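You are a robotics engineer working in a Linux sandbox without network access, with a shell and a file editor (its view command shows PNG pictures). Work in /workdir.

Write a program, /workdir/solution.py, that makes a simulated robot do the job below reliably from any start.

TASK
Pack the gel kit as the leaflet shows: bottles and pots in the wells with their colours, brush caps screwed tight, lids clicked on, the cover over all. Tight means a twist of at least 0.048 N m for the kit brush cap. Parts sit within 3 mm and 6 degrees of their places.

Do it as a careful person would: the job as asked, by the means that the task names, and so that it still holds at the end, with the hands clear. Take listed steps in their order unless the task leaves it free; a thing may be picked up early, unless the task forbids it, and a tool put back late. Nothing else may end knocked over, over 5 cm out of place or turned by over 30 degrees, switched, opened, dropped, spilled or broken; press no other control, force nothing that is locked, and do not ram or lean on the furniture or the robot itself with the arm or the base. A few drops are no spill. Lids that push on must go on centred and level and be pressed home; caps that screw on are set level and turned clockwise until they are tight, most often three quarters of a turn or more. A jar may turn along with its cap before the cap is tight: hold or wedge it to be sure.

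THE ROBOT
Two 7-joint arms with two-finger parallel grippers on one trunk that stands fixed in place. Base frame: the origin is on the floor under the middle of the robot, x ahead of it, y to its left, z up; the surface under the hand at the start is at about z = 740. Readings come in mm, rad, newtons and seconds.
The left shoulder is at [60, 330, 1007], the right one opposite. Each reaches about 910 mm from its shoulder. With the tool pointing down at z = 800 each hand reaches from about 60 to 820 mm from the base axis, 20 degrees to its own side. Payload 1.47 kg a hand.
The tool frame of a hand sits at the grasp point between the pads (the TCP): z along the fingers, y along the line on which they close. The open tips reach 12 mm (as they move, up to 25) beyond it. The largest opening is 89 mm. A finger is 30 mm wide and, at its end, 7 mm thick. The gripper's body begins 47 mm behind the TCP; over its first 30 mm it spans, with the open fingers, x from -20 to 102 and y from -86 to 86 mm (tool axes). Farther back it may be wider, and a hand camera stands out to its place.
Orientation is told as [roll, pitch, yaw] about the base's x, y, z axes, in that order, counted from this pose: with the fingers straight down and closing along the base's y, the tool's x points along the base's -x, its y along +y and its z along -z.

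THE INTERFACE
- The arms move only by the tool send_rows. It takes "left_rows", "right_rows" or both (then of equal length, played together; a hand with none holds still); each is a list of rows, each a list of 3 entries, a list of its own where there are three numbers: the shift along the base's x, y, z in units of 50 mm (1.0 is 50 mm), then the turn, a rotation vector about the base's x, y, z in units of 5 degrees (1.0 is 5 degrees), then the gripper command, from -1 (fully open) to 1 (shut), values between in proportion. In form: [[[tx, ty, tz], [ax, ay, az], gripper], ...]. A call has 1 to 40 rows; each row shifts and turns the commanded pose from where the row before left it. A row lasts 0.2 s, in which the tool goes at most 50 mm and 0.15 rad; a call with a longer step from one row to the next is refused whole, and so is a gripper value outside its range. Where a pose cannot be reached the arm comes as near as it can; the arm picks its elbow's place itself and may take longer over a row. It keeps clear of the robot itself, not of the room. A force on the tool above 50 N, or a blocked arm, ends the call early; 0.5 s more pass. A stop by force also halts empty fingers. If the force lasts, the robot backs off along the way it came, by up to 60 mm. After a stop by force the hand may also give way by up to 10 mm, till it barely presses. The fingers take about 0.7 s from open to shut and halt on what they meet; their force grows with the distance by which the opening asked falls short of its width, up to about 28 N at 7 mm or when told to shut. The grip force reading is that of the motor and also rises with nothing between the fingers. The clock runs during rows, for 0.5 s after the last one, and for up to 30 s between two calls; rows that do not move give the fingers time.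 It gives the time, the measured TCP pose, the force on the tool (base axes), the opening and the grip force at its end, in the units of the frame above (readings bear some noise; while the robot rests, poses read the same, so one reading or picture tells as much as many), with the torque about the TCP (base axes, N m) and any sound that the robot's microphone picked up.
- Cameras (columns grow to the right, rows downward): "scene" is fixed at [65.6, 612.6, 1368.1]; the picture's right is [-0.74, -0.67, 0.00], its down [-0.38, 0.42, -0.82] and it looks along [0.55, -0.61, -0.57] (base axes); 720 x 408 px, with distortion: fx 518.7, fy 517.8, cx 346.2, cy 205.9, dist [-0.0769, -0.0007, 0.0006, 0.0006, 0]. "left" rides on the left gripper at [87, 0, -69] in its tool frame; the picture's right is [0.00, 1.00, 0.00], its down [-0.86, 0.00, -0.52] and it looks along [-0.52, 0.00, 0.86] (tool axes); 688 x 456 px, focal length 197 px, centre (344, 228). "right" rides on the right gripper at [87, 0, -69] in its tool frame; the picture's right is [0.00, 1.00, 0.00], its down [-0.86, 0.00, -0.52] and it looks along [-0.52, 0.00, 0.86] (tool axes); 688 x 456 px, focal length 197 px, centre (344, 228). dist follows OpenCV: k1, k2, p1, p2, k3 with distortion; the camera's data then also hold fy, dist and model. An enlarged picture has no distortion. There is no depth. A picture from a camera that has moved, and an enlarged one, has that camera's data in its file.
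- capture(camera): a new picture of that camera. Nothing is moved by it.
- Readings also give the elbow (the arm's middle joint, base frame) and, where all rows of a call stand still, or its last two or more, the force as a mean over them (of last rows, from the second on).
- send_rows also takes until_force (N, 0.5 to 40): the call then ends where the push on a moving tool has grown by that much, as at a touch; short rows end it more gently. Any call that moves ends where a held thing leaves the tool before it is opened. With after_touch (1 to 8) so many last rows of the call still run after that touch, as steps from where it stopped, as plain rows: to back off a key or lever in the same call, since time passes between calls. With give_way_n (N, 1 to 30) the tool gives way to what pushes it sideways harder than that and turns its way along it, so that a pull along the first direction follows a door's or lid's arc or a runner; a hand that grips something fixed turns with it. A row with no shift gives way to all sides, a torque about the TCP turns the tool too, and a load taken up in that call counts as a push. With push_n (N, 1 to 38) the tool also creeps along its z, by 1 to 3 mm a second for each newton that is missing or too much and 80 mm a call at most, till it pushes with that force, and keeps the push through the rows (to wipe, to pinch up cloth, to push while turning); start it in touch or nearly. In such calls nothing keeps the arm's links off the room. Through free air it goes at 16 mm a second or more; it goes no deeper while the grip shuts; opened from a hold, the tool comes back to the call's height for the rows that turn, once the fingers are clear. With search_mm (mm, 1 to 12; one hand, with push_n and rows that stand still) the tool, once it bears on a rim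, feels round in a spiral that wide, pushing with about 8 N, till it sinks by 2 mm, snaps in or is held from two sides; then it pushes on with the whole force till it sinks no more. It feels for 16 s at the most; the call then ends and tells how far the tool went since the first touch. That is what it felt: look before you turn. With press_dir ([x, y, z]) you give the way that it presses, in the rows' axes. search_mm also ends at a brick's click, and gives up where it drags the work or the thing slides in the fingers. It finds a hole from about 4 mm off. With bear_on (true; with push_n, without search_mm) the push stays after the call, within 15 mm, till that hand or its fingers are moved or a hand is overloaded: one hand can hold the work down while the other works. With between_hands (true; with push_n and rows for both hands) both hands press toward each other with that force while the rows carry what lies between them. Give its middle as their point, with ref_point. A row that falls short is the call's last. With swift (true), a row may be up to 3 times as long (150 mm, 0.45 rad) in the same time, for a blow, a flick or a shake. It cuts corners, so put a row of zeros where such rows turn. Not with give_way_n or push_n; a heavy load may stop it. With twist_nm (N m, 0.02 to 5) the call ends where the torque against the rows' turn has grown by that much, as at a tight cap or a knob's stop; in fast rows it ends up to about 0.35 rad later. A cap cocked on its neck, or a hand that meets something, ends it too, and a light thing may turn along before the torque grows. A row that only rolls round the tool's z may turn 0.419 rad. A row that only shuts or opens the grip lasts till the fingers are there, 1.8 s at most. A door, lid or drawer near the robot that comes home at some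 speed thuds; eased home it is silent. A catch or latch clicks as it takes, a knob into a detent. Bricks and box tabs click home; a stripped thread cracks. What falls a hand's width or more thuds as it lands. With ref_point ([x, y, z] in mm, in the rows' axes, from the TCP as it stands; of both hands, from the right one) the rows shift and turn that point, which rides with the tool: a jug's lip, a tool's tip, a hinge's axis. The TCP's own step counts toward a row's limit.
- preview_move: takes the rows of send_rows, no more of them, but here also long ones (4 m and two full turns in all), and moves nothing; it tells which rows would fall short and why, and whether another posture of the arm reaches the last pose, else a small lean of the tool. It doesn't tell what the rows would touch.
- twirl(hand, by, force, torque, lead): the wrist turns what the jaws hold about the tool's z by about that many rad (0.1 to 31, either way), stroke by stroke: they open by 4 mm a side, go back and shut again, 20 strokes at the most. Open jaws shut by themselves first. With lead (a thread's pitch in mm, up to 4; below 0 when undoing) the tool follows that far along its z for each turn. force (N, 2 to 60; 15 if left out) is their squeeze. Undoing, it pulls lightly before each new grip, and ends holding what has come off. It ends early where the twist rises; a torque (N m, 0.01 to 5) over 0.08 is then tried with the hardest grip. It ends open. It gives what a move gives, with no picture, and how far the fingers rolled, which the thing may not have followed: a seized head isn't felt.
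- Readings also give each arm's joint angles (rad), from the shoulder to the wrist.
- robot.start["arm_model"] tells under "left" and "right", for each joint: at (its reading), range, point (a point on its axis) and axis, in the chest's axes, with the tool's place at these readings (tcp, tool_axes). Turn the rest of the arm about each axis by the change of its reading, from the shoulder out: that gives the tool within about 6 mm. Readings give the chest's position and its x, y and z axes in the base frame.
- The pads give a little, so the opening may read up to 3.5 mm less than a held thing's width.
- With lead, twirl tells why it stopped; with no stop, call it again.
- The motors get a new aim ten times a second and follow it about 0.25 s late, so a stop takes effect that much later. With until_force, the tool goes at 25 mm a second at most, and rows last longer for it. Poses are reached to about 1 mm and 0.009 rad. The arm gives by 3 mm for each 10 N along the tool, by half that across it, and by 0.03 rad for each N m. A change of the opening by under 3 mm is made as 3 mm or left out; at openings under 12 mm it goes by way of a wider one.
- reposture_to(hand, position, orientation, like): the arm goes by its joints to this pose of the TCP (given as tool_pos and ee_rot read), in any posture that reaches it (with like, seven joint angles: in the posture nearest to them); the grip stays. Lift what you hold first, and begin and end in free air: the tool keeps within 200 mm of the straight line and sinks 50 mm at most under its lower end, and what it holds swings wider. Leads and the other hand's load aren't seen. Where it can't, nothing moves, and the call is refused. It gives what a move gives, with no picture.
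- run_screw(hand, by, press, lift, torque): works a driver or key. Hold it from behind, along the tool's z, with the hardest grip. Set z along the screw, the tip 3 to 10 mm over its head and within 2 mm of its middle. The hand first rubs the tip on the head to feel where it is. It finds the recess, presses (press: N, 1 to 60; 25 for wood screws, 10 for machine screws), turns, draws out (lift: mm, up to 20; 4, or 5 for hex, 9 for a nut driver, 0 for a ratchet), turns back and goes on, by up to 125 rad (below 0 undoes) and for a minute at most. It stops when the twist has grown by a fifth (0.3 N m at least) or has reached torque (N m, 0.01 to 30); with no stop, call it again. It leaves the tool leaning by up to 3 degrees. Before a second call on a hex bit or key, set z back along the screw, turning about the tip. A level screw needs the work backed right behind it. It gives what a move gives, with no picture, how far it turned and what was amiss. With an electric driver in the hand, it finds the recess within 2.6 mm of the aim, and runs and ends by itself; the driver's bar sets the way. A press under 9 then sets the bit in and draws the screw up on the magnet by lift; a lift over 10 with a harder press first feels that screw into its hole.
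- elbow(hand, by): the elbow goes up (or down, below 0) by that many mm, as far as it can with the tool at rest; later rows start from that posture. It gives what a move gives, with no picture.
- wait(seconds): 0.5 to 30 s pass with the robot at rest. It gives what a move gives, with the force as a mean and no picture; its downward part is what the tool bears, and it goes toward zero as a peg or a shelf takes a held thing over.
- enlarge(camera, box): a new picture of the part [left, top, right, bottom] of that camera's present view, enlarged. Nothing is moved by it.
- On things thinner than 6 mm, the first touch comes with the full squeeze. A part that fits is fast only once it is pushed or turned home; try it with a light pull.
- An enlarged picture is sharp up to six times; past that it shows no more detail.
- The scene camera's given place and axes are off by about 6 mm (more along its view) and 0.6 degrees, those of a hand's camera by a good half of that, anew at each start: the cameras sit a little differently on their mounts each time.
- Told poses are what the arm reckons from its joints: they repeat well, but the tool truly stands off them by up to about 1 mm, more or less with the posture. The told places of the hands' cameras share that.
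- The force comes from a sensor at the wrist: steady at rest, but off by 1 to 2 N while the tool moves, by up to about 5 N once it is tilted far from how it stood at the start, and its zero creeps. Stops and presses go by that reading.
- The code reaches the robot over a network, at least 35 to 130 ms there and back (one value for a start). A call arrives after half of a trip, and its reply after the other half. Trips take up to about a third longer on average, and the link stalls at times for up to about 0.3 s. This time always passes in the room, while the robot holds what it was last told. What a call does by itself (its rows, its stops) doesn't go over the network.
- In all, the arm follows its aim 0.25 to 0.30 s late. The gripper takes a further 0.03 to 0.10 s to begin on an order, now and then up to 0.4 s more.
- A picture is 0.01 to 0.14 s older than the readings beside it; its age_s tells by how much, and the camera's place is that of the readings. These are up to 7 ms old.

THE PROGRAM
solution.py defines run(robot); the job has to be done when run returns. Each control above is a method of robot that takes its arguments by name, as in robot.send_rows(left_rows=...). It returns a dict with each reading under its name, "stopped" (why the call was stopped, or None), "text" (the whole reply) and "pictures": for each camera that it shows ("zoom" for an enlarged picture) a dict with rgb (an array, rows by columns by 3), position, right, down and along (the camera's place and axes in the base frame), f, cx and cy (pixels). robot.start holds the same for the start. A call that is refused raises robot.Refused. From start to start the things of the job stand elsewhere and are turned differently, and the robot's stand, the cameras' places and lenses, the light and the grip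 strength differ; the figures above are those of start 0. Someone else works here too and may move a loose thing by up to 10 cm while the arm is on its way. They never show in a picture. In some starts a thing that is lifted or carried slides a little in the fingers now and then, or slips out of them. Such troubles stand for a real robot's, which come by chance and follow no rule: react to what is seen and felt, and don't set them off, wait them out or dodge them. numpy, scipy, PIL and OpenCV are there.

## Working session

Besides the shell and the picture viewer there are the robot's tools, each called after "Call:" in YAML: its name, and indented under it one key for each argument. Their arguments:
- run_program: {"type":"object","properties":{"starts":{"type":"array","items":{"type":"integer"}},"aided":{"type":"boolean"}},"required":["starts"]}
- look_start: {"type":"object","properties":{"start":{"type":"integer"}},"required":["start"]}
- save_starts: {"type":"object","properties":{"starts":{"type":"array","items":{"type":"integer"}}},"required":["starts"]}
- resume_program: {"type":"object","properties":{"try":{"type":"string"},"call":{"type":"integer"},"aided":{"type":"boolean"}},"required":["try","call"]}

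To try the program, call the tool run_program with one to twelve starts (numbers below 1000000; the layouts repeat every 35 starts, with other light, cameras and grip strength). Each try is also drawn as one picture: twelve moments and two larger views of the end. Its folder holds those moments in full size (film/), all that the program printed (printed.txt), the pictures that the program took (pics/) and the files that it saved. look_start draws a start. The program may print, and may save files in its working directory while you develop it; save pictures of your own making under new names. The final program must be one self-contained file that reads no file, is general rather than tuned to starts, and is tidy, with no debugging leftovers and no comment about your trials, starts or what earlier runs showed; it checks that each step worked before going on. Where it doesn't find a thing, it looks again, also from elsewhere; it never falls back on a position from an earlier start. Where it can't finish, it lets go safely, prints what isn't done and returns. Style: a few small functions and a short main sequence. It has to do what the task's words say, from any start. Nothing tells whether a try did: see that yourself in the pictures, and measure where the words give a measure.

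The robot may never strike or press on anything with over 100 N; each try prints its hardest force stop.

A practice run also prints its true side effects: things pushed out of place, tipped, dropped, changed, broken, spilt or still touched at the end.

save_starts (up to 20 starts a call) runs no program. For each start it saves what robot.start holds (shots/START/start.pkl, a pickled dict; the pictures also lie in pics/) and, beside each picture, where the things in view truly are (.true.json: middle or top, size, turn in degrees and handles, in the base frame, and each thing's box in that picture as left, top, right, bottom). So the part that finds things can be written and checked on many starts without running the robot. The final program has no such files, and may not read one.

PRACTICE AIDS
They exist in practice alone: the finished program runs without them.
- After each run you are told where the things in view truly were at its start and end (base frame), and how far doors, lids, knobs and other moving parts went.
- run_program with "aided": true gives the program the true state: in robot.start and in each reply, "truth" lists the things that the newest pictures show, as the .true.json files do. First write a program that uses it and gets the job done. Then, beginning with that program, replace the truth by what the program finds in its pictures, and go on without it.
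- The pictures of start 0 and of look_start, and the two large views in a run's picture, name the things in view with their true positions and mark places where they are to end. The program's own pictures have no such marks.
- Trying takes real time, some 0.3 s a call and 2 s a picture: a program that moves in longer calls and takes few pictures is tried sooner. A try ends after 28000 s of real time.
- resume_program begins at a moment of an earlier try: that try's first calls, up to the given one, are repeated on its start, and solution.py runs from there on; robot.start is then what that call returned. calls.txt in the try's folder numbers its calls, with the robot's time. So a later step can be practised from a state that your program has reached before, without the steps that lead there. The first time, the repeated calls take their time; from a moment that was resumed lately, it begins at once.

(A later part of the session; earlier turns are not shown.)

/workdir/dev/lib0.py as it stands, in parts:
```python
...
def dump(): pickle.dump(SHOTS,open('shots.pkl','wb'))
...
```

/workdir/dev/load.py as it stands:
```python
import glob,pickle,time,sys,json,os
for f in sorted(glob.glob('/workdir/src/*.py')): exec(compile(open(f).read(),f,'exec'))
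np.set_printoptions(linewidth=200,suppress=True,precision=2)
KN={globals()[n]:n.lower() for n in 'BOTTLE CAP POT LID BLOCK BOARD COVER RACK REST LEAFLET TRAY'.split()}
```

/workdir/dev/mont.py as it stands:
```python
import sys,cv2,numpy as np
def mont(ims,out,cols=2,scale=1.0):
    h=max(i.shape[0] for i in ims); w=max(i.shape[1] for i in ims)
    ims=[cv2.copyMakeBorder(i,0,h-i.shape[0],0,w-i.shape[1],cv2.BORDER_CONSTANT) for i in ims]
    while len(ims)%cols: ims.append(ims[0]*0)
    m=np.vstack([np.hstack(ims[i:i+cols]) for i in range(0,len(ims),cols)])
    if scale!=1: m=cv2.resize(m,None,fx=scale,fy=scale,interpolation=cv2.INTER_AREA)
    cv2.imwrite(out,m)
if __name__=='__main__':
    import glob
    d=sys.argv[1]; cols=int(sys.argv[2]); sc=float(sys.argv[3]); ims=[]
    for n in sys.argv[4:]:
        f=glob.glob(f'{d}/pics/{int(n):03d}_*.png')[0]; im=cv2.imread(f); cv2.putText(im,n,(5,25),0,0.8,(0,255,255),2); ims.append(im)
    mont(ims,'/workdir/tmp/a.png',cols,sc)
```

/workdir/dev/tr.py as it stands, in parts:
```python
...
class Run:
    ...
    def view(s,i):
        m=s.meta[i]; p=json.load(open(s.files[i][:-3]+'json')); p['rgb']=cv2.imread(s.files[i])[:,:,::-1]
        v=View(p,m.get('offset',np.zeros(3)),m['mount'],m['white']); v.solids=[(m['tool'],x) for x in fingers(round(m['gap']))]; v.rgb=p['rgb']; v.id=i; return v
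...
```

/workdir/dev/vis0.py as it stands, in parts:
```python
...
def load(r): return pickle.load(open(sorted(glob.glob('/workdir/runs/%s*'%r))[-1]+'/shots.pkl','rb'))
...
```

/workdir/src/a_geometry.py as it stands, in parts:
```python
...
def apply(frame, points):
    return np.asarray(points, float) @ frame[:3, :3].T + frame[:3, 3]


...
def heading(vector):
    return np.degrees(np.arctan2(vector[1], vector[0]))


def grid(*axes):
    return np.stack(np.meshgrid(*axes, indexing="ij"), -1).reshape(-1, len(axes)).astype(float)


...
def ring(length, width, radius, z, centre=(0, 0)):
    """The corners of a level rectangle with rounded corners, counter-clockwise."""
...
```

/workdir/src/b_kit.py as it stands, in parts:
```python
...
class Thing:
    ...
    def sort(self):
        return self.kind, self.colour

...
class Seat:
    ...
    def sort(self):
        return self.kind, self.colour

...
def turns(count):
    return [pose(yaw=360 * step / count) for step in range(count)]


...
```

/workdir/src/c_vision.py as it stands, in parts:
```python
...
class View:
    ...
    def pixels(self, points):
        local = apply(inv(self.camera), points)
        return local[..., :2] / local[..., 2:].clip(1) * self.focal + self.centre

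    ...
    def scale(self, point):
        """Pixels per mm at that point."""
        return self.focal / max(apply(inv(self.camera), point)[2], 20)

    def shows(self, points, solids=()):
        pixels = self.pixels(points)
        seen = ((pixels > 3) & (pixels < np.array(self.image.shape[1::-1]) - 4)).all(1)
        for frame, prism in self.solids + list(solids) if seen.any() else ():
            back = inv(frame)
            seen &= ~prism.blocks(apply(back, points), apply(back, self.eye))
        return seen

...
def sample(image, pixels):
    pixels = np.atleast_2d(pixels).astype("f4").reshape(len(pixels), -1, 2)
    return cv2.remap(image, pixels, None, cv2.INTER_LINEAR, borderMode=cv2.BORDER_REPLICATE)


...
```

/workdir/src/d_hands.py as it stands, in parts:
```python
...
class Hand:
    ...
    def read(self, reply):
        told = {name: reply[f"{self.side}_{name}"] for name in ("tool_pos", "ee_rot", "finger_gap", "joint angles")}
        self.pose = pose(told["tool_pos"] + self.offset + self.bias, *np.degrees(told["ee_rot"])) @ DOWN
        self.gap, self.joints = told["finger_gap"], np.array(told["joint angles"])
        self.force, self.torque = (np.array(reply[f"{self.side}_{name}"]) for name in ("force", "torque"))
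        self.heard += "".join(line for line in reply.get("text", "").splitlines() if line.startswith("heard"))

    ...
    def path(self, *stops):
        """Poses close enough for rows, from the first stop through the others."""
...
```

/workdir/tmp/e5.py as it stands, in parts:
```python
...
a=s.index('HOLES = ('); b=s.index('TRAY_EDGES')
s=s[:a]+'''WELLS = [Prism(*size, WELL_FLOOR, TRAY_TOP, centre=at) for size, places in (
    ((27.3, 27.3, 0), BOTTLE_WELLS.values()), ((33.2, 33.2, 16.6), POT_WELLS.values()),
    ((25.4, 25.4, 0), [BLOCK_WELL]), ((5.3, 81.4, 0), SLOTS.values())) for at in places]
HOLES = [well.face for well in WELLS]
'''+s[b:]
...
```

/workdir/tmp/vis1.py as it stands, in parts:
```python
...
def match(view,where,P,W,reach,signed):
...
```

```bash
cd /workdir; cat dev/lg.sh; cat dev/tr.py; ls runs | tail -20; W=220 dev/lg.sh 032_start30 "deliver ====|label_signs|find_label|!!|plan_for" 70
```

```text
#!/bin/bash
# lg.sh RUN pattern nlines [occurrence]
f=$(ls -d /workdir/runs/$1)/log.txt; n=$(grep -n "$2" $f | sed -n ${4:-1}p | cut -d: -f1)
tail -n +$n $f | grep -v "^adjust \|^    \|^refind" | head -$3 | sed 's/ T ([^)]*)//; s/stopped in row//; s/ (left hand)//; s/ (right hand)//; s/| truth [a-z ]* err/| err/' | cut -c1-${W:-165}
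exec(open('/workdir/dev/load.py').read())
sys.path.insert(0,'/workdir/dev')
from mont import mont
NK={v:k for k,v in KN.items()}
class Run:
    def __init__(s,name):
        s.d=sorted(glob.glob('/workdir/runs/'+name))[-1]; t=pickle.load(open(s.d+'/trace.pkl','rb')); s.meta,s.events=t['views'],t['events']
        s.files=dict(zip(sorted(s.meta),sorted(glob.glob(s.d+'/pics/*_zoom.png'),key=lambda f:int(os.path.basename(f).split('_')[0]))[-len(s.meta):]))
    def view(s,i):
        m=s.meta[i]; p=json.load(open(s.files[i][:-3]+'json')); p['rgb']=cv2.imread(s.files[i])[:,:,::-1]
        v=View(p,m.get('offset',np.zeros(3)),m['mount'],m['white']); v.solids=[(m['tool'],x) for x in fingers(round(m['gap']))]; v.rgb=p['rgb']; v.id=i; return v
    def things(s,i): return [Thing(NK[k],c,T,seat) for k,c,T,seat in s.meta[i]['things']]
def draw(im,v,kind,T,col=(0,255,0),solids=()):
    P,_=outline(v,kind,T); W=apply(T,P); seen=v.shows(W,solids)
    for p,s in zip(v.pixels(W),seen): cv2.circle(im,tuple(np.rint(p*16).astype(int).clip(-99999,99999)),20 if s else 10,col if s else (0,0,255),-1,cv2.LINE_AA,4)
def canvas(v,gain=1.5):
    im=np.clip(v.rgb[:,:,::-1]*gain,0,255).astype('u1').copy(); cv2.putText(im,str(v.id),(5,25),0,0.8,(0,255,255),2); return im
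if sys.argv[0].endswith('tr.py'):
    r=Run(sys.argv[1]); ims=[]
    for i in map(int,sys.argv[4:]):
        v=r.view(i); im=canvas(v); last={}
        for e in r.events:
            if i in e['views']:
                if e['tag']=='identify':
                    for k,c,T,_ in e['things']: draw(im,v,NK[k],T)
                elif e['views'][-1]==i and (e['kind'] not in last or e['tag']=='settle' or e['score']>last[e['kind']]['score']+.1): last[e['kind']]=e
        for e in last.values(): draw(im,v,NK[e['kind']],e['pose'])
        ims.append(im)
    mont(ims,'/workdir/tmp/a.png',int(sys.argv[2]),float(sys.argv[3]))
030_start20
030_start23
030_start24
030_start25
030_start26
030_start27
031_start24
031_start25
031_start26
031_start28
031_start29
031_start30
032_start28
032_start29
032_start30
032_start31
032_start32
032_start33
032_start34
032_start43tail: invalid number of lines: ‘+’
```

```bash
cd /workdir; W=220 dev/lg.sh 032_start31 "deliver ====|label_signs|find_label|!!|plan_for" 70
```

```text
tail: invalid number of lines: ‘+’
```

```bash
cd /workdir; grep -n -E "deliver ====|label_signs|find_label|!!|plan_for" runs/032_start30/log.txt | cut -c1-200 | head -40; echo; grep -n -E "deliver ====|label_signs|find_label|!!|plan_for" runs/032_start31/log.txt | cut -c1-200 | head -50
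```

```text
83:deliver ==== red bottle t103 call 79
88:label_signs (nan -0.53 -0.34 nan)
94:label_signs (0.87 -0.68 nan nan)
95:find_label red bottle (424.0 68.7 740.0) y47.4 t0.0 | truth red kit bottle err (-0.0 -1.3 0.0) yaw -45.0 tilt 0
96:plan_for red bottle 3.2 left grasp (424.0 68.7 783.3) (0 -0 137) open 38 hold (-0.0 0.0 43.3) -> red bottle 3.6s
142:deliver ==== pink bottle t162 call 109
148:label_signs (nan 0.75 -0.12 nan)
149:find_label pink bottle (588.0 101.9 740.0) y128.8 t0.0 | truth pink kit bottle err (-0.0 -0.1 0.0) yaw 39.0 tilt 0
150:plan_for pink bottle 3.8 left grasp (588.0 101.9 783.3) (0 -0 219) open 38 hold (-0.0 0.0 43.3) -> pink bottle 0.1s
197:deliver ==== purple bottle t204 call 142
203:label_signs (nan nan 0.88 -0.38)
204:find_label purple bottle (679.0 -12.3 740.0) y-140.7 t0.0 | truth purple kit bottle err (-0.0 -0.3 0.0) yaw 131.0 tilt 0
205:plan_for purple bottle 4.7 right grasp (679.0 -12.3 783.3) (0 -0 129) open 38 hold (0.0 0.0 43.3) -> purple bottle 0.1s
244:deliver ==== teal bottle t247 call 167
251:label_signs (-0.80 -0.77 nan nan)
256:label_signs (nan -0.89 0.32 nan)
257:find_label teal bottle (399.1 178.8 740.0) y-34.4 t0.0 | truth teal kit bottle err (0.1 -0.2 0.0) yaw 148.0 tilt 0
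258:plan_for teal bottle 4.0 left grasp (399.1 178.8 783.3) (0 -0 146) open 38 hold (0.0 -0.0 43.3) -> teal bottle 0.1s
305:deliver ==== cap on the red bottle t294 call 204
306:plan_for white cap 8.6 right grasp (432.8 -41.0 772.0) (0 -20 233) open 29 hold (-13.9 -0.0 29.9) -> cap on the red bottle 0.3s
374:deliver ==== cap on the pink bottle t407 call 254
375:plan_for white cap 9.3 right grasp (492.0 -223.9 772.0) (-0 -20 270) open 29 hold (-13.9 -0.0 29.9) -> cap on the pink bottle 0.3s
442:deliver ==== cap on the purple bottle t509 call 303
443:plan_for white cap 9.8 left grasp (412.5 -130.6 772.5) (0 -30 69) open 29 hold (-14.5 0.0 35.9) -> cap on the purple bottle 0.2s
519:deliver ==== cap on the teal bottle t631 call 361
520:plan_for white cap 11.0 right grasp (672.0 -194.7 772.0) (0 -20 70) open 29 hold (-13.9 -0.0 29.9) -> cap on the teal bottle 0.1s
591:deliver ==== gold pot t735 call 414
592:plan_for gold pot 3.4 right grasp (574.6 -193.9 783.0) (-0 -0 210) open 44 hold (0.0 -0.0 43.0) -> gold pot 0.6s
641:deliver ==== silver pot t775 call 440
642:plan_for silver pot 3.2 right grasp (535.3 -244.2 783.0) (-0 -0 195) open 44 hold (0.0 -0.0 43.0) -> silver pot 0.6s
681:deliver ==== blue pot t803 call 461
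682:plan_for blue pot 4.7 right grasp (336.3 -257.4 783.0) (-0 -0 195) open 44 hold (-0.0 0.0 43.0) -> blue pot 0.7s
721:deliver ==== lid on the gold pot t832 call 482
722:plan_for black lid 3.4 right grasp (743.9 -293.9 767.8) (-0 -0 181) open 46 hold (0.0 -0.0 27.8) -> lid on the gold pot 1.6s
781:deliver ==== lid on the silver pot t889 call 523
782:plan_for black lid 3.7 right grasp (695.1 -356.0 767.8) (-0 -0 180) open 46 hold (-0.0 -0.0 27.8) -> lid on the silver pot 1.3s
842:deliver ==== lid on the blue pot t944 call 565
843:plan_for black lid 3.8 right grasp (451.0 -466.9 767.8) (0 -0 164) open 46 hold (0.0 -0.0 27.8) -> lid on the blue pot 0.7s
898:deliver ==== left emery board t990 call 602
899:plan_for rose board 4.4 right grasp (334.0 -84.0 787.0) (0 -0 266) open 16 hold (0.0 -0.0 30.0) -> left emery board 0.2s

83:deliver ==== red bottle t98 call 79
89:label_signs (nan -0.46 -0.42 nan)
94:label_signs (nan nan -0.15 -0.30)
95:find_label red bottle (574.0 492.7 740.0) y35.5 t0.0 | truth red kit bottle err (0.0 -0.3 0.0) yaw -53.0 tilt 0
96:plan_for red bottle 2.9 left grasp (574.0 492.7 783.3) (-0 -0 215) open 38 hold (-0.0 -0.0 43.3) -> red bottle 12.8s
143:deliver ==== pink bottle t158 call 115
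149:label_signs (nan -0.12 -0.13 nan)
154:label_signs (-0.10 -0.13 nan nan)
155:find_label pink bottle (509.6 370.4 740.0) y-31.6 t0.0 | truth pink kit bottle err (0.6 0.4 0.0) yaw -121.0 tilt 0
156:plan_for pink bottle 3.0 left grasp (509.6 370.4 783.3) (-0 -0 148) open 38 hold (-0.0 0.0 43.3) -> pink bottle 0.1s
203:deliver ==== purple bottle t199 call 151
209:label_signs (nan -0.28 -0.11 nan)
214:label_signs (-0.51 -0.25 nan nan)
215:find_label purple bottle (399.7 44.8 740.0) y-31.4 t0.0 | truth purple kit bottle err (0.7 -0.2 0.0) yaw -121.0 tilt 0
216:plan_for purple bottle 2.9 left grasp (399.7 44.8 783.3) (0 -0 149) open 38 hold (-0.0 0.0 43.3) -> purple bottle 0.1s
227:!! pick: the part slipped out of the fingers
229:!! deliver: the part slipped out of the fingers
287:deliver ==== purple bottle t286 call 214
288:plan_for purple bottle 28.7 left grasp (426.2 111.6 769.5) (-0 55 77) open 38 hold (4.9 -0.0 35.8) -> spot (476.2 370.3 740.0) y180.0 t0.0 3.8s
316:deliver ==== purple bottle t317 call 232
322:label_signs (-0.11 nan nan 0.92)
323:find_label purple bottle (476.9 369.8 740.0) y90.0 t0.0 | truth purple kit bottle err (0.9 -0.2 0.0) yaw 0.0 tilt 0
324:plan_for purple bottle 3.2 left grasp (476.9 369.8 783.3) (-0 -0 180) open 38 hold (-0.0 0.0 43.3) -> purple bottle 0.1s
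335:!! pick: the part slipped out of the fingers
337:!! deliver: the part slipped out of the fingers
394:deliver ==== purple bottle t390 call 291
395:plan_for purple bottle 29.2 left grasp (519.1 364.0 768.3) (-0 60 164) open 38 hold (3.5 -0.0 36.7) -> spot (476.2 370.3 740.0) y180.0 t0.0 3.5s
427:!! confirm: a part is not where it was seen
428:!! put: a part is not where it was seen
430:!! deliver: a part is not where it was seen
502:deliver ==== purple bottle t482 call 361
503:plan_for purple bottle 42.5 left grasp (493.7 370.2 774.9) (-1 -35 181) open 38 hold (-17.4 0.0 5.0) -> spot (536.6 304.3 753.0) y-30.0 t90.0 3.9s
532:deliver ==== purple bottle t530 call 380
533:plan_for purple bottle 27.6 left grasp (562.0 289.3 772.3) (0 -30 150) open 38 hold (-16.5 -0.0 31.8) -> spot (549.5 296.9 740.0) y30.0 t0.0 3.7s
562:deliver ==== purple bottle t560 call 399
568:label_signs (nan -0.32 0.87 nan)
569:find_label purple bottle (550.0 296.7 740.0) y-151.0 t0.0 | truth purple kit bottle err (0.0 -0.3 0.0) yaw 120.0 tilt 0
570:plan_for purple bottle 5.5 left grasp (550.0 296.7 783.3) (-0 -0 119) open 38 hold (-0.0 -0.0 43.3) -> purple bottle 0.1s
631:deliver ==== teal bottle t603 call 436
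637:label_signs (nan -0.89 0.01 nan)
642:label_signs (-0.45 -0.76 nan nan)
643:find_label teal bottle (436.9 303.1 740.0) y-41.1 t0.0 | truth teal kit bottle err (0.9 0.1 0.0) yaw 141.0 tilt 0
644:plan_for teal bottle 4.7 left grasp (436.9 303.1 783.3) (0 -0 139) open 38 hold (0.0 -0.0 43.3) -> teal bottle 0.1s
692:deliver ==== cap on the red bottle t646 call 473
693:plan_for white cap 9.4 right grasp (440.7 -139.3 772.5) (0 -30 249) open 29 hold (-14.5 -0.0 35.9) -> cap on the red bottle 0.4s
771:deliver ==== cap on the pink bottle t765 call 528
772:plan_for white cap 11.3 right grasp (506.8 -162.1 772.5) (0 -30 327) open 29 hold (-14.5 0.0 35.9) -> cap on the pink bottle 0.2s
851:deliver ==== cap on the purple bottle t892 call 589
852:plan_for white cap 12.3 right grasp (722.6 -339.5 770.7) (-0 50 182) open 29 hold (2.2 -0.0 37.0) -> cap on the purple bottle 0.1s
921:deliver ==== cap on the teal bottle t1002 call 640
```

```bash
cd /workdir; sed -n 244,258p runs/032_start30/log.txt | cut -c1-200; sed -n 631,644p runs/032_start31/log.txt | cut -c1-200; cat dev/hook.py 2>/dev/null | head -120; ls dev
```

```text
deliver ==== teal bottle t247 call 167
  #168 t252 r 21 (299.2 -450.3 1020.8) (0.0 19.9 -179.5) F (-0.4 0.0 0.4) T (0.010 -0.040 0.000) gap 35.2 q (39 82 -66)
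  #170 t256 l 16 (350.5 98.2 885.1) (-0.1 0.0 155.8) F (-0.3 0.2 0.3) T (-0.030 -0.040 0.020) gap 35.2 q (2 48 13)
  #171 t257 l 1 (350.5 98.6 885.2) (-0.1 0.0 155.9) F (-0.3 0.2 0.1) T (-0.040 -0.040 0.020) gap 88.9 q (2 48 13)
  #172 view l (350.34 98.16 885.36) (-0.0 -0.0 155.8) bend 0.74 slack 328
refind bottle 0.27 moved (0.38 -0.04 0.00) (-0.0 -0.0 1.3) 0.1s
confirm teal bottle (399.2 178.5 740.0) y60.6 t0.0 | truth teal kit bottle err (0.2 -0.5 0.0) yaw 148.0 tilt 0
label_signs (-0.80 -0.77 nan nan)
  #174 t260 l 9 (435.7 246.2 885.2) (-0.1 0.0 155.9) F (0.0 -0.2 0.3) T (0.030 -0.020 0.010) gap 88.9 q (-1 48 -10)
  #175 view l (435.82 245.87 885.28) (-0.0 -0.0 155.8) bend 0.74 slack 315
refind bottle 0.24 moved (-0.10 0.26 0.00) (-0.0 0.0 -5.0) 0.1s
confirm teal bottle (399.1 178.8 740.0) y55.6 t0.0 | truth teal kit bottle err (0.1 -0.2 0.0) yaw 148.0 tilt 0
label_signs (nan -0.89 0.32 nan)
find_label teal bottle (399.1 178.8 740.0) y-34.4 t0.0 | truth teal kit bottle err (0.1 -0.2 0.0) yaw 148.0 tilt 0
plan_for teal bottle 4.0 left grasp (399.1 178.8 783.3) (0 -0 146) open 38 hold (0.0 -0.0 43.3) -> teal bottle 0.1s
deliver ==== teal bottle t603 call 436
  #438 t608 l 17 (470.0 317.0 885.0) (0.2 0.3 175.8) F (0.2 0.4 0.4) T (-0.070 0.020 0.010) gap 35.3 q (-4 48 0)
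  #439 t609 l 1 (470.1 316.9 884.8) (0.2 0.3 175.8) F (0.2 0.1 0.3) T (-0.020 0.030 0.010) gap 88.9 q (-4 48 1)
  #440 view l (470.46 316.78 884.90) (0.2 0.2 175.7) bend 0.74 slack 293
refind bottle 0.23 moved (0.45 0.10 0.00) (-0.0 -0.0 2.4) 0.1s
confirm teal bottle (437.1 302.9 740.0) y51.1 t0.0 | truth teal kit bottle err (1.1 -0.1 0.0) yaw 141.0 tilt 0
label_signs (nan -0.89 0.01 nan)
  #442 t611 l 8 (363.2 189.0 884.5) (-0.1 -0.1 175.8) F (0.0 0.1 0.4) T (-0.020 0.000 0.010) gap 88.9 q (-8 49 27)
  #443 view l (363.74 189.19 884.56) (-0.0 -0.1 175.7) bend 0.75 slack 361
refind bottle 0.24 moved (-0.16 0.16 0.00) (-0.0 0.0 -2.2) 0.1s
confirm teal bottle (436.9 303.1 740.0) y48.9 t0.0 | truth teal kit bottle err (0.9 0.1 0.0) yaw 141.0 tilt 0
label_signs (-0.45 -0.76 nan nan)
find_label teal bottle (436.9 303.1 740.0) y-41.1 t0.0 | truth teal kit bottle err (0.9 0.1 0.0) yaw 141.0 tilt 0
plan_for teal bottle 4.7 left grasp (436.9 303.1 783.3) (0 -0 139) open 38 hold (0.0 -0.0 43.3) -> teal bottle 0.1s


# ================================================================ development logging (not in the final program)
import pickle as _pickle, time as _time, traceback as _tb
_KN={globals()[n]:n.lower() for n in 'BOTTLE CAP POT LID BLOCK BOARD COVER RACK REST LEAFLET TRAY'.split()}
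class _D: log=None; n=0; truth=None; views={}; events=[]; quiet=0; clock=0; bench=None; peak=0
def _f(v,n=1): return '('+' '.join('%.*f'%(n,x) for x in np.ravel(v))+')'
def _L(*a): print(*a,file=_D.log,flush=True)
def _P(T):
    tilt=np.degrees(np.arccos(np.clip(T[2,2],-1,1)))
    return _f(T[:3,3])+' y%.1f t%.1f'%(heading(T[:,2]) if 45<tilt<135 else heading(T[:,0]),tilt)
def _N(t): return t.colour+' '+_KN[t.kind]
def _T(t):
    if not _D.truth: return ''
    mid=apply(t.pose,(t.kind.skin.min(0)+t.kind.skin.max(0))/2)
    k=min(_D.truth,key=lambda k:norm(mid-k['centre'])); e=mid-k['centre']
    return ' | truth %s err %s yaw %s tilt %s'%(k['name'],_f(e),k['yaw'],k['tilt']) if norm(e)<25 else ' | no truth near'
_KNOWN=('tool_pos','ee_rot','_force','mean force','_torque','finger_gap','joint angles','_elbow','chest ','clock','joints allow','truth','picture')
class _Robot:
    def __init__(s,r): s.r=r; s.start=r.start; s.Refused=r.Refused
    def __getattr__(s,name):
        def call(**k):
            _D.n+=1
            try: r=getattr(s.r,name)(**k)
            except s.r.Refused as e: _L('  #%d %s REFUSED %s'%(_D.n,name,e)); raise
            _D.clock=r.get('clock',_D.clock)
            if name in('enlarge','capture'): _D.truth=r.get('truth'); return r
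            ex=[l.split('; the commanded pose now')[0].replace('the force on the tool changed by as much as was asked','touch')[:330] for l in r['text'].split('\n') if l and not any(x in l.split(':')[0] for x in _KNOWN)]
            side='left' if 'left_rows' in k or k.get('hand')=='left' else 'right'
            if name=='preview_move':
                if 'fall short' in r['text']: _L('  #%d preview'%_D.n,side,r['text'][:300])
                return r
            _L('  #%d t%.0f %s %s%s'%(_D.n,_D.clock,side[0],name if name!='send_rows' else len(k[side+'_rows']),''.join(' '+x[0] for x in k if x in('until_force','twist_nm'))),_f(r[side+'_tool_pos']),_f(np.degrees(r[side+'_ee_rot'])),'F',_f(r[side+'_force']),'T',_f(r[side+'_torque'],3),'gap',r[side+'_finger_gap'],'q',_f(np.degrees(r[side+'_joint angles'][4:]),0),*ex)
            return r
        return call
def _wrap(name,before=None,after=None,quiet=False):
    f=globals()[name]
    def g(*a,**k):
        if before and not _D.quiet: _L(name,before(*a,**k))
        _D.quiet+=quiet; t=_time.time()
        try: r=f(*a,**k)
        except Setback as e:
            _L('!! %s: %s'%(name,e)); raise
        finally: _D.quiet-=quiet
        if after and not _D.quiet: _L(name,after(r,*a,**k),*(['%.1fs'%(_time.time()-t)] if quiet else []))
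        return r
    globals()[name]=g
_view=Hand.view
def _v(self,target,half):
    v=_view(self,target,half); v.id=_D.n
    _D.views[v.id]=dict(side=self.side,offset=self.offset.copy(),mount=self.mount_error,white=self.white,tool=self.pose,gap=self.gap,truth=_D.truth,things=[(_KN[t.kind],t.colour,t.pose,t.seat and t.seat.name) for t in _D.bench.things()],load=self.load and _KN[self.load.kind],hold=self.hold)
    _L('  #%d view'%v.id,self.side[0],_f(self.pose[:3,3],2),_f(self.angles(self.pose)),'bend %.2f slack %.0f'%(self.bend(self.pose),self.slack(self.pose))); return v
Hand.view=_v
_bi=Bench.__init__
def _b(self,robot): _bi(self,robot); _D.bench=self
Bench.__init__=_b
def _ev(tag,views,kind,guess,result,score):
    _D.events.append(dict(tag=tag,views=[v.id for v in views],kind=_KN[kind],guess=guess,pose=result,score=score))
    return '%s %.2f moved %s %s'%(_KN[kind],score,_f(difference(guess,result)[0],2),_f(difference(guess,result)[1]))
_wrap('adjust',after=lambda r,views,kind,guess,spread,*a,**k:('~' if spread[4]>=3 else '')+_ev('adjust',views,kind,guess,r[1],r[0]))
_wrap('refind',after=lambda r,views,thing,*a:_ev('settle',views,thing.kind,thing.pose,r[1],r[0]),quiet=True)
_wrap('spot_tray',after=lambda r,v:'%.2f %s'%(r[0],_P(r[1])))
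_wrap('calibrate',after=lambda r,b,h:'%s %s %s white %s tray %s'%(h.side,_f(h.mount_error[:3,3]),_f(difference(np.eye(4),h.mount_error)[1],2),_f(h.white,2),_P(r)))
_wrap('find_leaflet',after=lambda r,b,v:_P(b.leaflet.pose),quiet=True)
def _swept(r,b): _D.swept=[v.id for v in r]; return ''
_wrap('sweep',after=_swept)
_sg=sightings
def sightings(*a):
    _D.quiet+=1
    try: return list(_sg(*a))
    finally: _D.quiet-=1
_M={}
_idf=identify
def identify(b,found,least):
    _M.update({t:x for x,t in found}); return _idf(b,found,least)
def _ident(r,b,*a):
    _D.events.append(dict(tag='identify',views=_D.swept,done=[s.name for s in b.done],things=[(_KN[t.kind],t.colour,t.pose,t.seat and t.seat.name) for t in b.things()]))
    _D.truth=[t for i in _D.swept for t in _D.views[i]['truth'] or []]
    return 'missing '+str([c+' '+_KN[k] for k,c in missing(b)])+''.join('\n    %.2f %s %s%s%s'%(_M[t],_N(t),_P(t.pose),_T(t),' SEATED' if t.seat else '') for t in b.parts if t.seat not in b.done)
_wrap('first_survey',after=_ident); _wrap('survey',after=_ident)
_wrap('fit',quiet=True)
def _insp(r,b,t):
    ids=sorted(_D.views)[-2:]; _D.truth=[x for i in ids for x in _D.views[i]['truth'] or []]
    _D.events.append(dict(tag='settle',views=ids,kind=_KN[t.kind],colour=t.colour,guess=t.pose,pose=r[1].pose,score=r[0],inspect=True))
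    return '%s %s from %s: %.2f %s%s'%(ids,_N(t),_P(t.pose),r[0],_P(r[1].pose),_T(r[1]))
_wrap('inspect',after=_insp)
_wrap('confirm',after=lambda r,b,v,t,*a:_N(t)+' '+_P(t.pose)+_T(t))
_wrap('label_signs',after=lambda r,*a:_f(r,2))
_wrap('find_label',after=lambda r,b,t:_N(t)+' '+_P(t.pose)+_T(t))
def _plan(p,b,parts,seat):
    part=p.part
    g=part.pose@p.grasp
    return '%s %.1f %s grasp %s %s open %.0f hold %s -> %s'%(_N(part),p.cost,p.hand.side,_f(g[:3,3]),_f(p.hand.angles(g),0),p.opening,_f(p.hold[:3,3]),p.seat.name or 'spot '+_P(b.tray.pose@p.seat.pose))
_wrap('plan_for',after=_plan,quiet=True)
def _hold(r,h,v):
    return ('SLID ' if r>2 else '')+_f(h.hold[:3,3],2)+' at '+_P(h.load.pose)+_T(h.load)
_wrap('check_hold',after=_hold)
_wrap('check_tray',after=lambda r,*a:_P(r))
_wrap('deliver',before=lambda b,s:'==== '+s.name+' t%.0f call %d'%(_D.clock,_D.n))
for _n in 'pick put insert screw press survey set_down'.split(): _wrap(_n,before=lambda *a,**k:'')
_sk=sink
def sink(h,low):
    n=_D.n; z=_sk(h,low); _L('sink gap %.1f calls %d'%(z-low-10,_D.n-n)); return z
_wrap('fasten',after=lambda r,b,t:_N(t)+' done')
_wrap('travel'); _wrap('look')
_run=run
def run(robot):
    _D.log=open('log.txt','w'); t=_time.time(); c=_time.process_time()
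    try: globals().get('_main',_run)(_Robot(robot))
    except Exception: _L(_tb.format_exc()); print(_tb.format_exc()[-700:])
    finally: _pickle.dump(dict(views=_D.views,events=_D.events),open('trace.pkl','wb'))
    print('clock %.0f wall %.0f cpu %.0f calls %d'%(_D.clock,_time.time()-t,_time.process_time()-c,_D.n))
build.sh
ce.py
collect.py
drop.py
drop2.py
e1.py
e2.py
e3.py
ed.py
hook.py
ins.py
lg.sh
lib0.py
load.py
mc.py
mont.py
mshots.py
nu.py
pl.py
sb.sh
sv.py
tr.py
vis0.py
```

```bash
cd /workdir; python dev/tr.py 032_start30 2 0.7 172 175; cp tmp/a.png tmp/b1.png; python dev/tr.py 032_start31 2 0.7 440 443; python -c "
import cv2,numpy as np
cv2.imwrite('tmp/a.png',np.vstack([cv2.imread('tmp/b1.png'),cv2.imread('tmp/a.png')]))"
```

```text
(no output)
```

View /workdir/tmp/a.png

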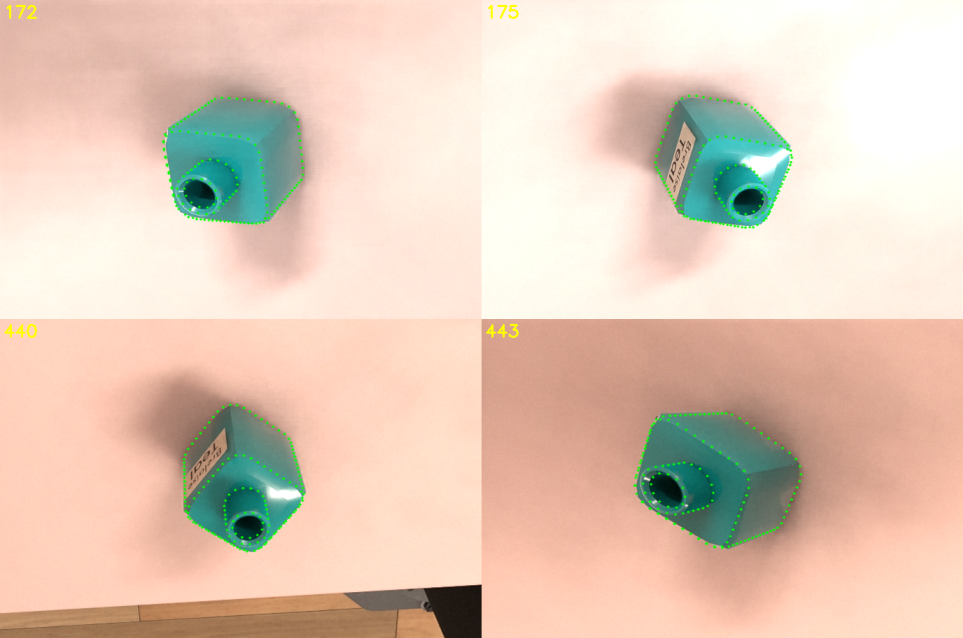

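```bash
cd /workdir; cat dev/load.py; cat > dev/lab.py <<'EOF'
import sys
sys.argv=['x']
exec(open('/workdir/dev/tr.py').read())
import re
out=[]
for d in sorted(glob.glob('/workdir/runs/0[123]*_start*')):
    if not os.path.exists(d+'/trace.pkl') or not os.path.exists(d+'/log.txt'): continue
    L=open(d+'/log.txt').read().split('\n')
    ids=[];last=None
    for l in L:
        m=re.match(r'  #(\d+) view',l)
        if m: last=int(m.group(1))
        if l.startswith('confirm'): col=l.split()[1]
        if l.startswith('label_signs'): ids.append((last,col))
    if not ids: continue
    try: r=Run(os.path.basename(d))
    except Exception as e: print(d,e); continue
    for i,col in ids:
        try:
            ev=[e for e in r.events if e['tag']=='settle' and e['views']==[i] and e['kind']=='bottle'][-1]
            tr=[t for t in r.meta[i]['truth'] if t['name'].startswith(col) and 'bottle' in t['name']][0]
            v=r.view(i)
        except Exception as e: continue
        T=ev['pose']
        for side,turn in enumerate(turns(4)):
            face=T@turn
            towards=apply(inv(face),v.eye)-[-13,0,19]
            c=-towards[0]/norm(towards)
            if c<0.15: continue
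            lab=abs((heading(face[:,0])-90-tr['yaw']+180)%360-180)<45
            P=grid([-13],np.arange(-13,13.1,0.5),np.arange(0,30.1,0.5))
            W=apply(face,P)
            patch=sample(v.image,v.pixels(W)).reshape(53,61,3)
            top=apply(T,ring(19,19,5,29.7))
            out.append(dict(run=os.path.basename(d),id=i,col=col,lab=lab,c=c,patch=patch,white=v.white,seen=v.shows(W).reshape(53,61),top=sample(v.image,v.pixels(top))[:,0],scale=v.scale(T[:3,3])))
pickle.dump(out,open('/workdir/tmp/lab.pkl','wb'))
print(len(out),sum(o['lab'] for o in out))
EOF
python dev/lab.py
```

```text
import glob,pickle,time,sys,json,os
for f in sorted(glob.glob('/workdir/src/*.py')): exec(compile(open(f).read(),f,'exec'))
np.set_printoptions(linewidth=200,suppress=True,precision=2)
KN={globals()[n]:n.lower() for n in 'BOTTLE CAP POT LID BLOCK BOARD COVER RACK REST LEAFLET TRAY'.split()}
542 131
```

```bash
cd /workdir; cat > tmp/l2.py <<'EOF'
import pickle,numpy as np,cv2
o=pickle.load(open('tmp/lab.pkl','rb'))
def tile(sel,n):
    ims=[]
    for x in sel[:n]:
        p=x['patch'].transpose(1,0,2)[::-1]; p=np.clip(p*200/np.percentile(p,99),0,255).astype('u1')[:,:,::-1]
        p=cv2.resize(p,None,fx=1.5,fy=1.5); cv2.putText(p,'%.2f'%x['c'],(2,88),0,0.4,(255,255,255),1); ims.append(p)
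    while len(ims)%16: ims.append(ims[0]*0)
    return np.vstack([np.hstack(ims[i:i+16]) for i in range(0,len(ims),16)])
rng=np.random.default_rng(0)
L=[x for x in o if x['lab']]; B=[x for x in o if not x['lab']]
L=sorted(L,key=lambda x:x['c']); rng.shuffle(B)
cv2.imwrite('tmp/a.png',np.vstack([tile(L[::2],64),tile(B,64)]))
EOF
python tmp/l2.py
```

```text
(no output)
```

View /workdir/tmp/a.png

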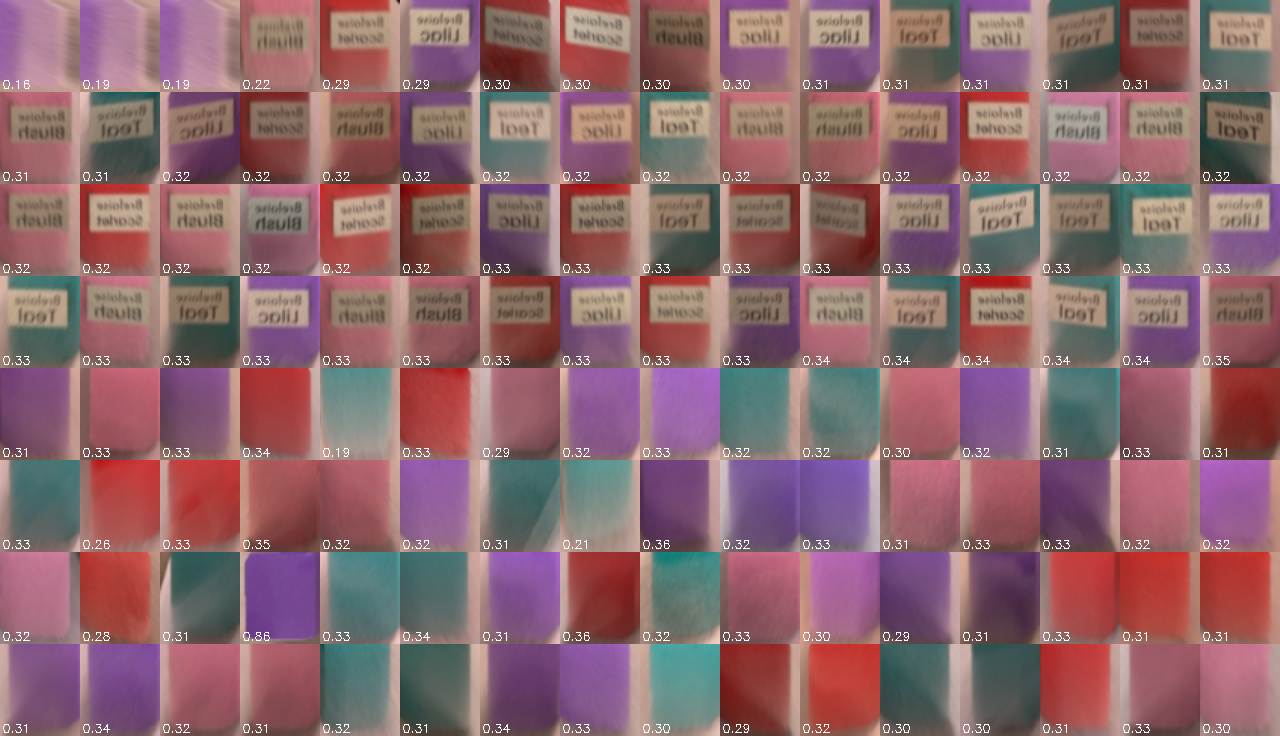

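```bash
cd /workdir; cat > tmp/l3.py <<'EOF'
import pickle,numpy as np,cv2
o=[x for x in pickle.load(open('tmp/lab.pkl','rb')) if x['c']>0.2]
def f1(x,s=3,q=50):
    p=np.log(x['patch'][26-12:26+13,30:51].mean(2)+4)
    return np.percentile(abs(p-cv2.GaussianBlur(p,(0,0),s)),q)
def f2(x,k=2,q=50):
    p=np.log(x['patch'][26-12:26+13,30:51].mean(2)+4)
    return np.percentile(abs(p[2*k:]+p[:-2*k]-2*p[k:-k]),q)
def f3(x,k=2,q=50):
    p=np.log(x['patch'][26-12:26+13,30:51].mean(2)+4)
    return np.percentile(abs(p[:,2*k:]+p[:,:-2*k]-2*p[:,k:-k]),q)
def f4(x,q=50):
    p=np.log(x['patch'][26-14:26+15:2,28:53:2].mean(2)+4).astype('f4')
    return np.percentile(abs(cv2.Laplacian(p,-1,ksize=3)[1:-1,1:-1]),q)
for n,f in dict(f1=f1,f1b=lambda x:f1(x,2),f1c=lambda x:f1(x,2,70),f2=f2,f2b=lambda x:f2(x,3),f3=f3,f3b=lambda x:f3(x,4),f4=f4).items():
    a=np.array([f(x) for x in o if x['lab']]); b=np.array([f(x) for x in o if not x['lab']])
    print(n,np.sort(a)[:6].round(3),np.median(a).round(3),'|',np.median(b).round(3),np.sort(b)[-8:].round(3))
B=sorted([x for x in o if not x['lab']],key=f4)[-8:]+sorted([x for x in o if x['lab']],key=f4)[:8]
print([(x['run'],x['id'],round(x['c'],2),round(x['scale'],1),round(x['seen'].mean(),2)) for x in B])
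ims=[cv2.resize(np.clip(x['patch'].transpose(1,0,2)[::-1]*200/np.percentile(x['patch'],99),0,255).astype('u1')[:,:,::-1],None,fx=1.5,fy=1.5) for x in B]
cv2.imwrite('tmp/a.png',np.hstack(ims))
EOF
python tmp/l3.py
```

```text
f1 [0.006 0.007 0.007 0.046 0.051 0.053] 0.078 | 0.006 [0.014 0.014 0.015 0.015 0.015 0.015 0.015 0.016]
f1b [0.006 0.006 0.006 0.034 0.037 0.042] 0.061 | 0.005 [0.012 0.012 0.012 0.012 0.012 0.012 0.013 0.013]
f1c [0.009 0.01  0.01  0.048 0.055 0.056] 0.089 | 0.008 [0.018 0.018 0.019 0.019 0.02  0.02  0.02  0.023]
f2 [0.01  0.012 0.015 0.059 0.06  0.062] 0.116 | 0.013 [0.031 0.031 0.032 0.033 0.036 0.036 0.037 0.038]
f2b [0.017 0.018 0.018 0.053 0.056 0.058] 0.092 | 0.014 [0.032 0.033 0.033 0.034 0.035 0.038 0.038 0.039]
f3 [0.015 0.017 0.019 0.05  0.076 0.079] 0.116 | 0.01 [0.026 0.026 0.026 0.027 0.027 0.028 0.03  0.032]
f3b [0.014 0.016 0.016 0.135 0.188 0.189] 0.255 | 0.015 [0.039 0.039 0.04  0.041 0.041 0.045 0.046 0.048]
f4 [0.047 0.063 0.065 0.421 0.437 0.437] 0.672 | 0.049 [0.12  0.127 0.127 0.13  0.131 0.132 0.136 0.145]
[('017_start0', 75, np.float64(0.32), np.float64(4.8), np.float64(1.0)), ('013_start10', 75, np.float64(0.33), np.float64(4.7), np.float64(1.0)), ('016_start10', 75, np.float64(0.32), np.float64(4.7), np.float64(1.0)), ('013_start0', 75, np.float64(0.31), np.float64(4.8), np.float64(1.0)), ('018_start0', 75, np.float64(0.31), np.float64(4.8), np.float64(1.0)), ('013_start10', 75, np.float64(0.33), np.float64(4.7), np.float64(1.0)), ('029_start19', 71, np.float64(0.32), np.float64(4.8), np.float64(1.0)), ('016_start10', 75, np.float64(0.34), np.float64(4.7), np.float64(1.0)), ('013_start10', 285, np.float64(0.85), np.float64(5.0), np.float64(1.0)), ('013_start10', 327, np.float64(0.23), np.float64(5.0), np.float64(1.0)), ('013_start10',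 285, np.float64(0.21), np.float64(5.0), np.float64(1.0)), ('016_start3', 147, np.float64(0.29), np.float64(4.8), np.float64(1.0)), ('023_start5', 262, np.float64(0.3), np.float64(4.8), np.float64(1.0)), ('030_start24', 74, np.float64(0.33), np.float64(4.8), np.float64(1.0)), ('022_start3', 146, np.float64(0.33), np.float64(4.7), np.float64(1.0)), ('016_start10', 98, np.float64(0.33), np.float64(4.8), np.float64(1.0))]
```

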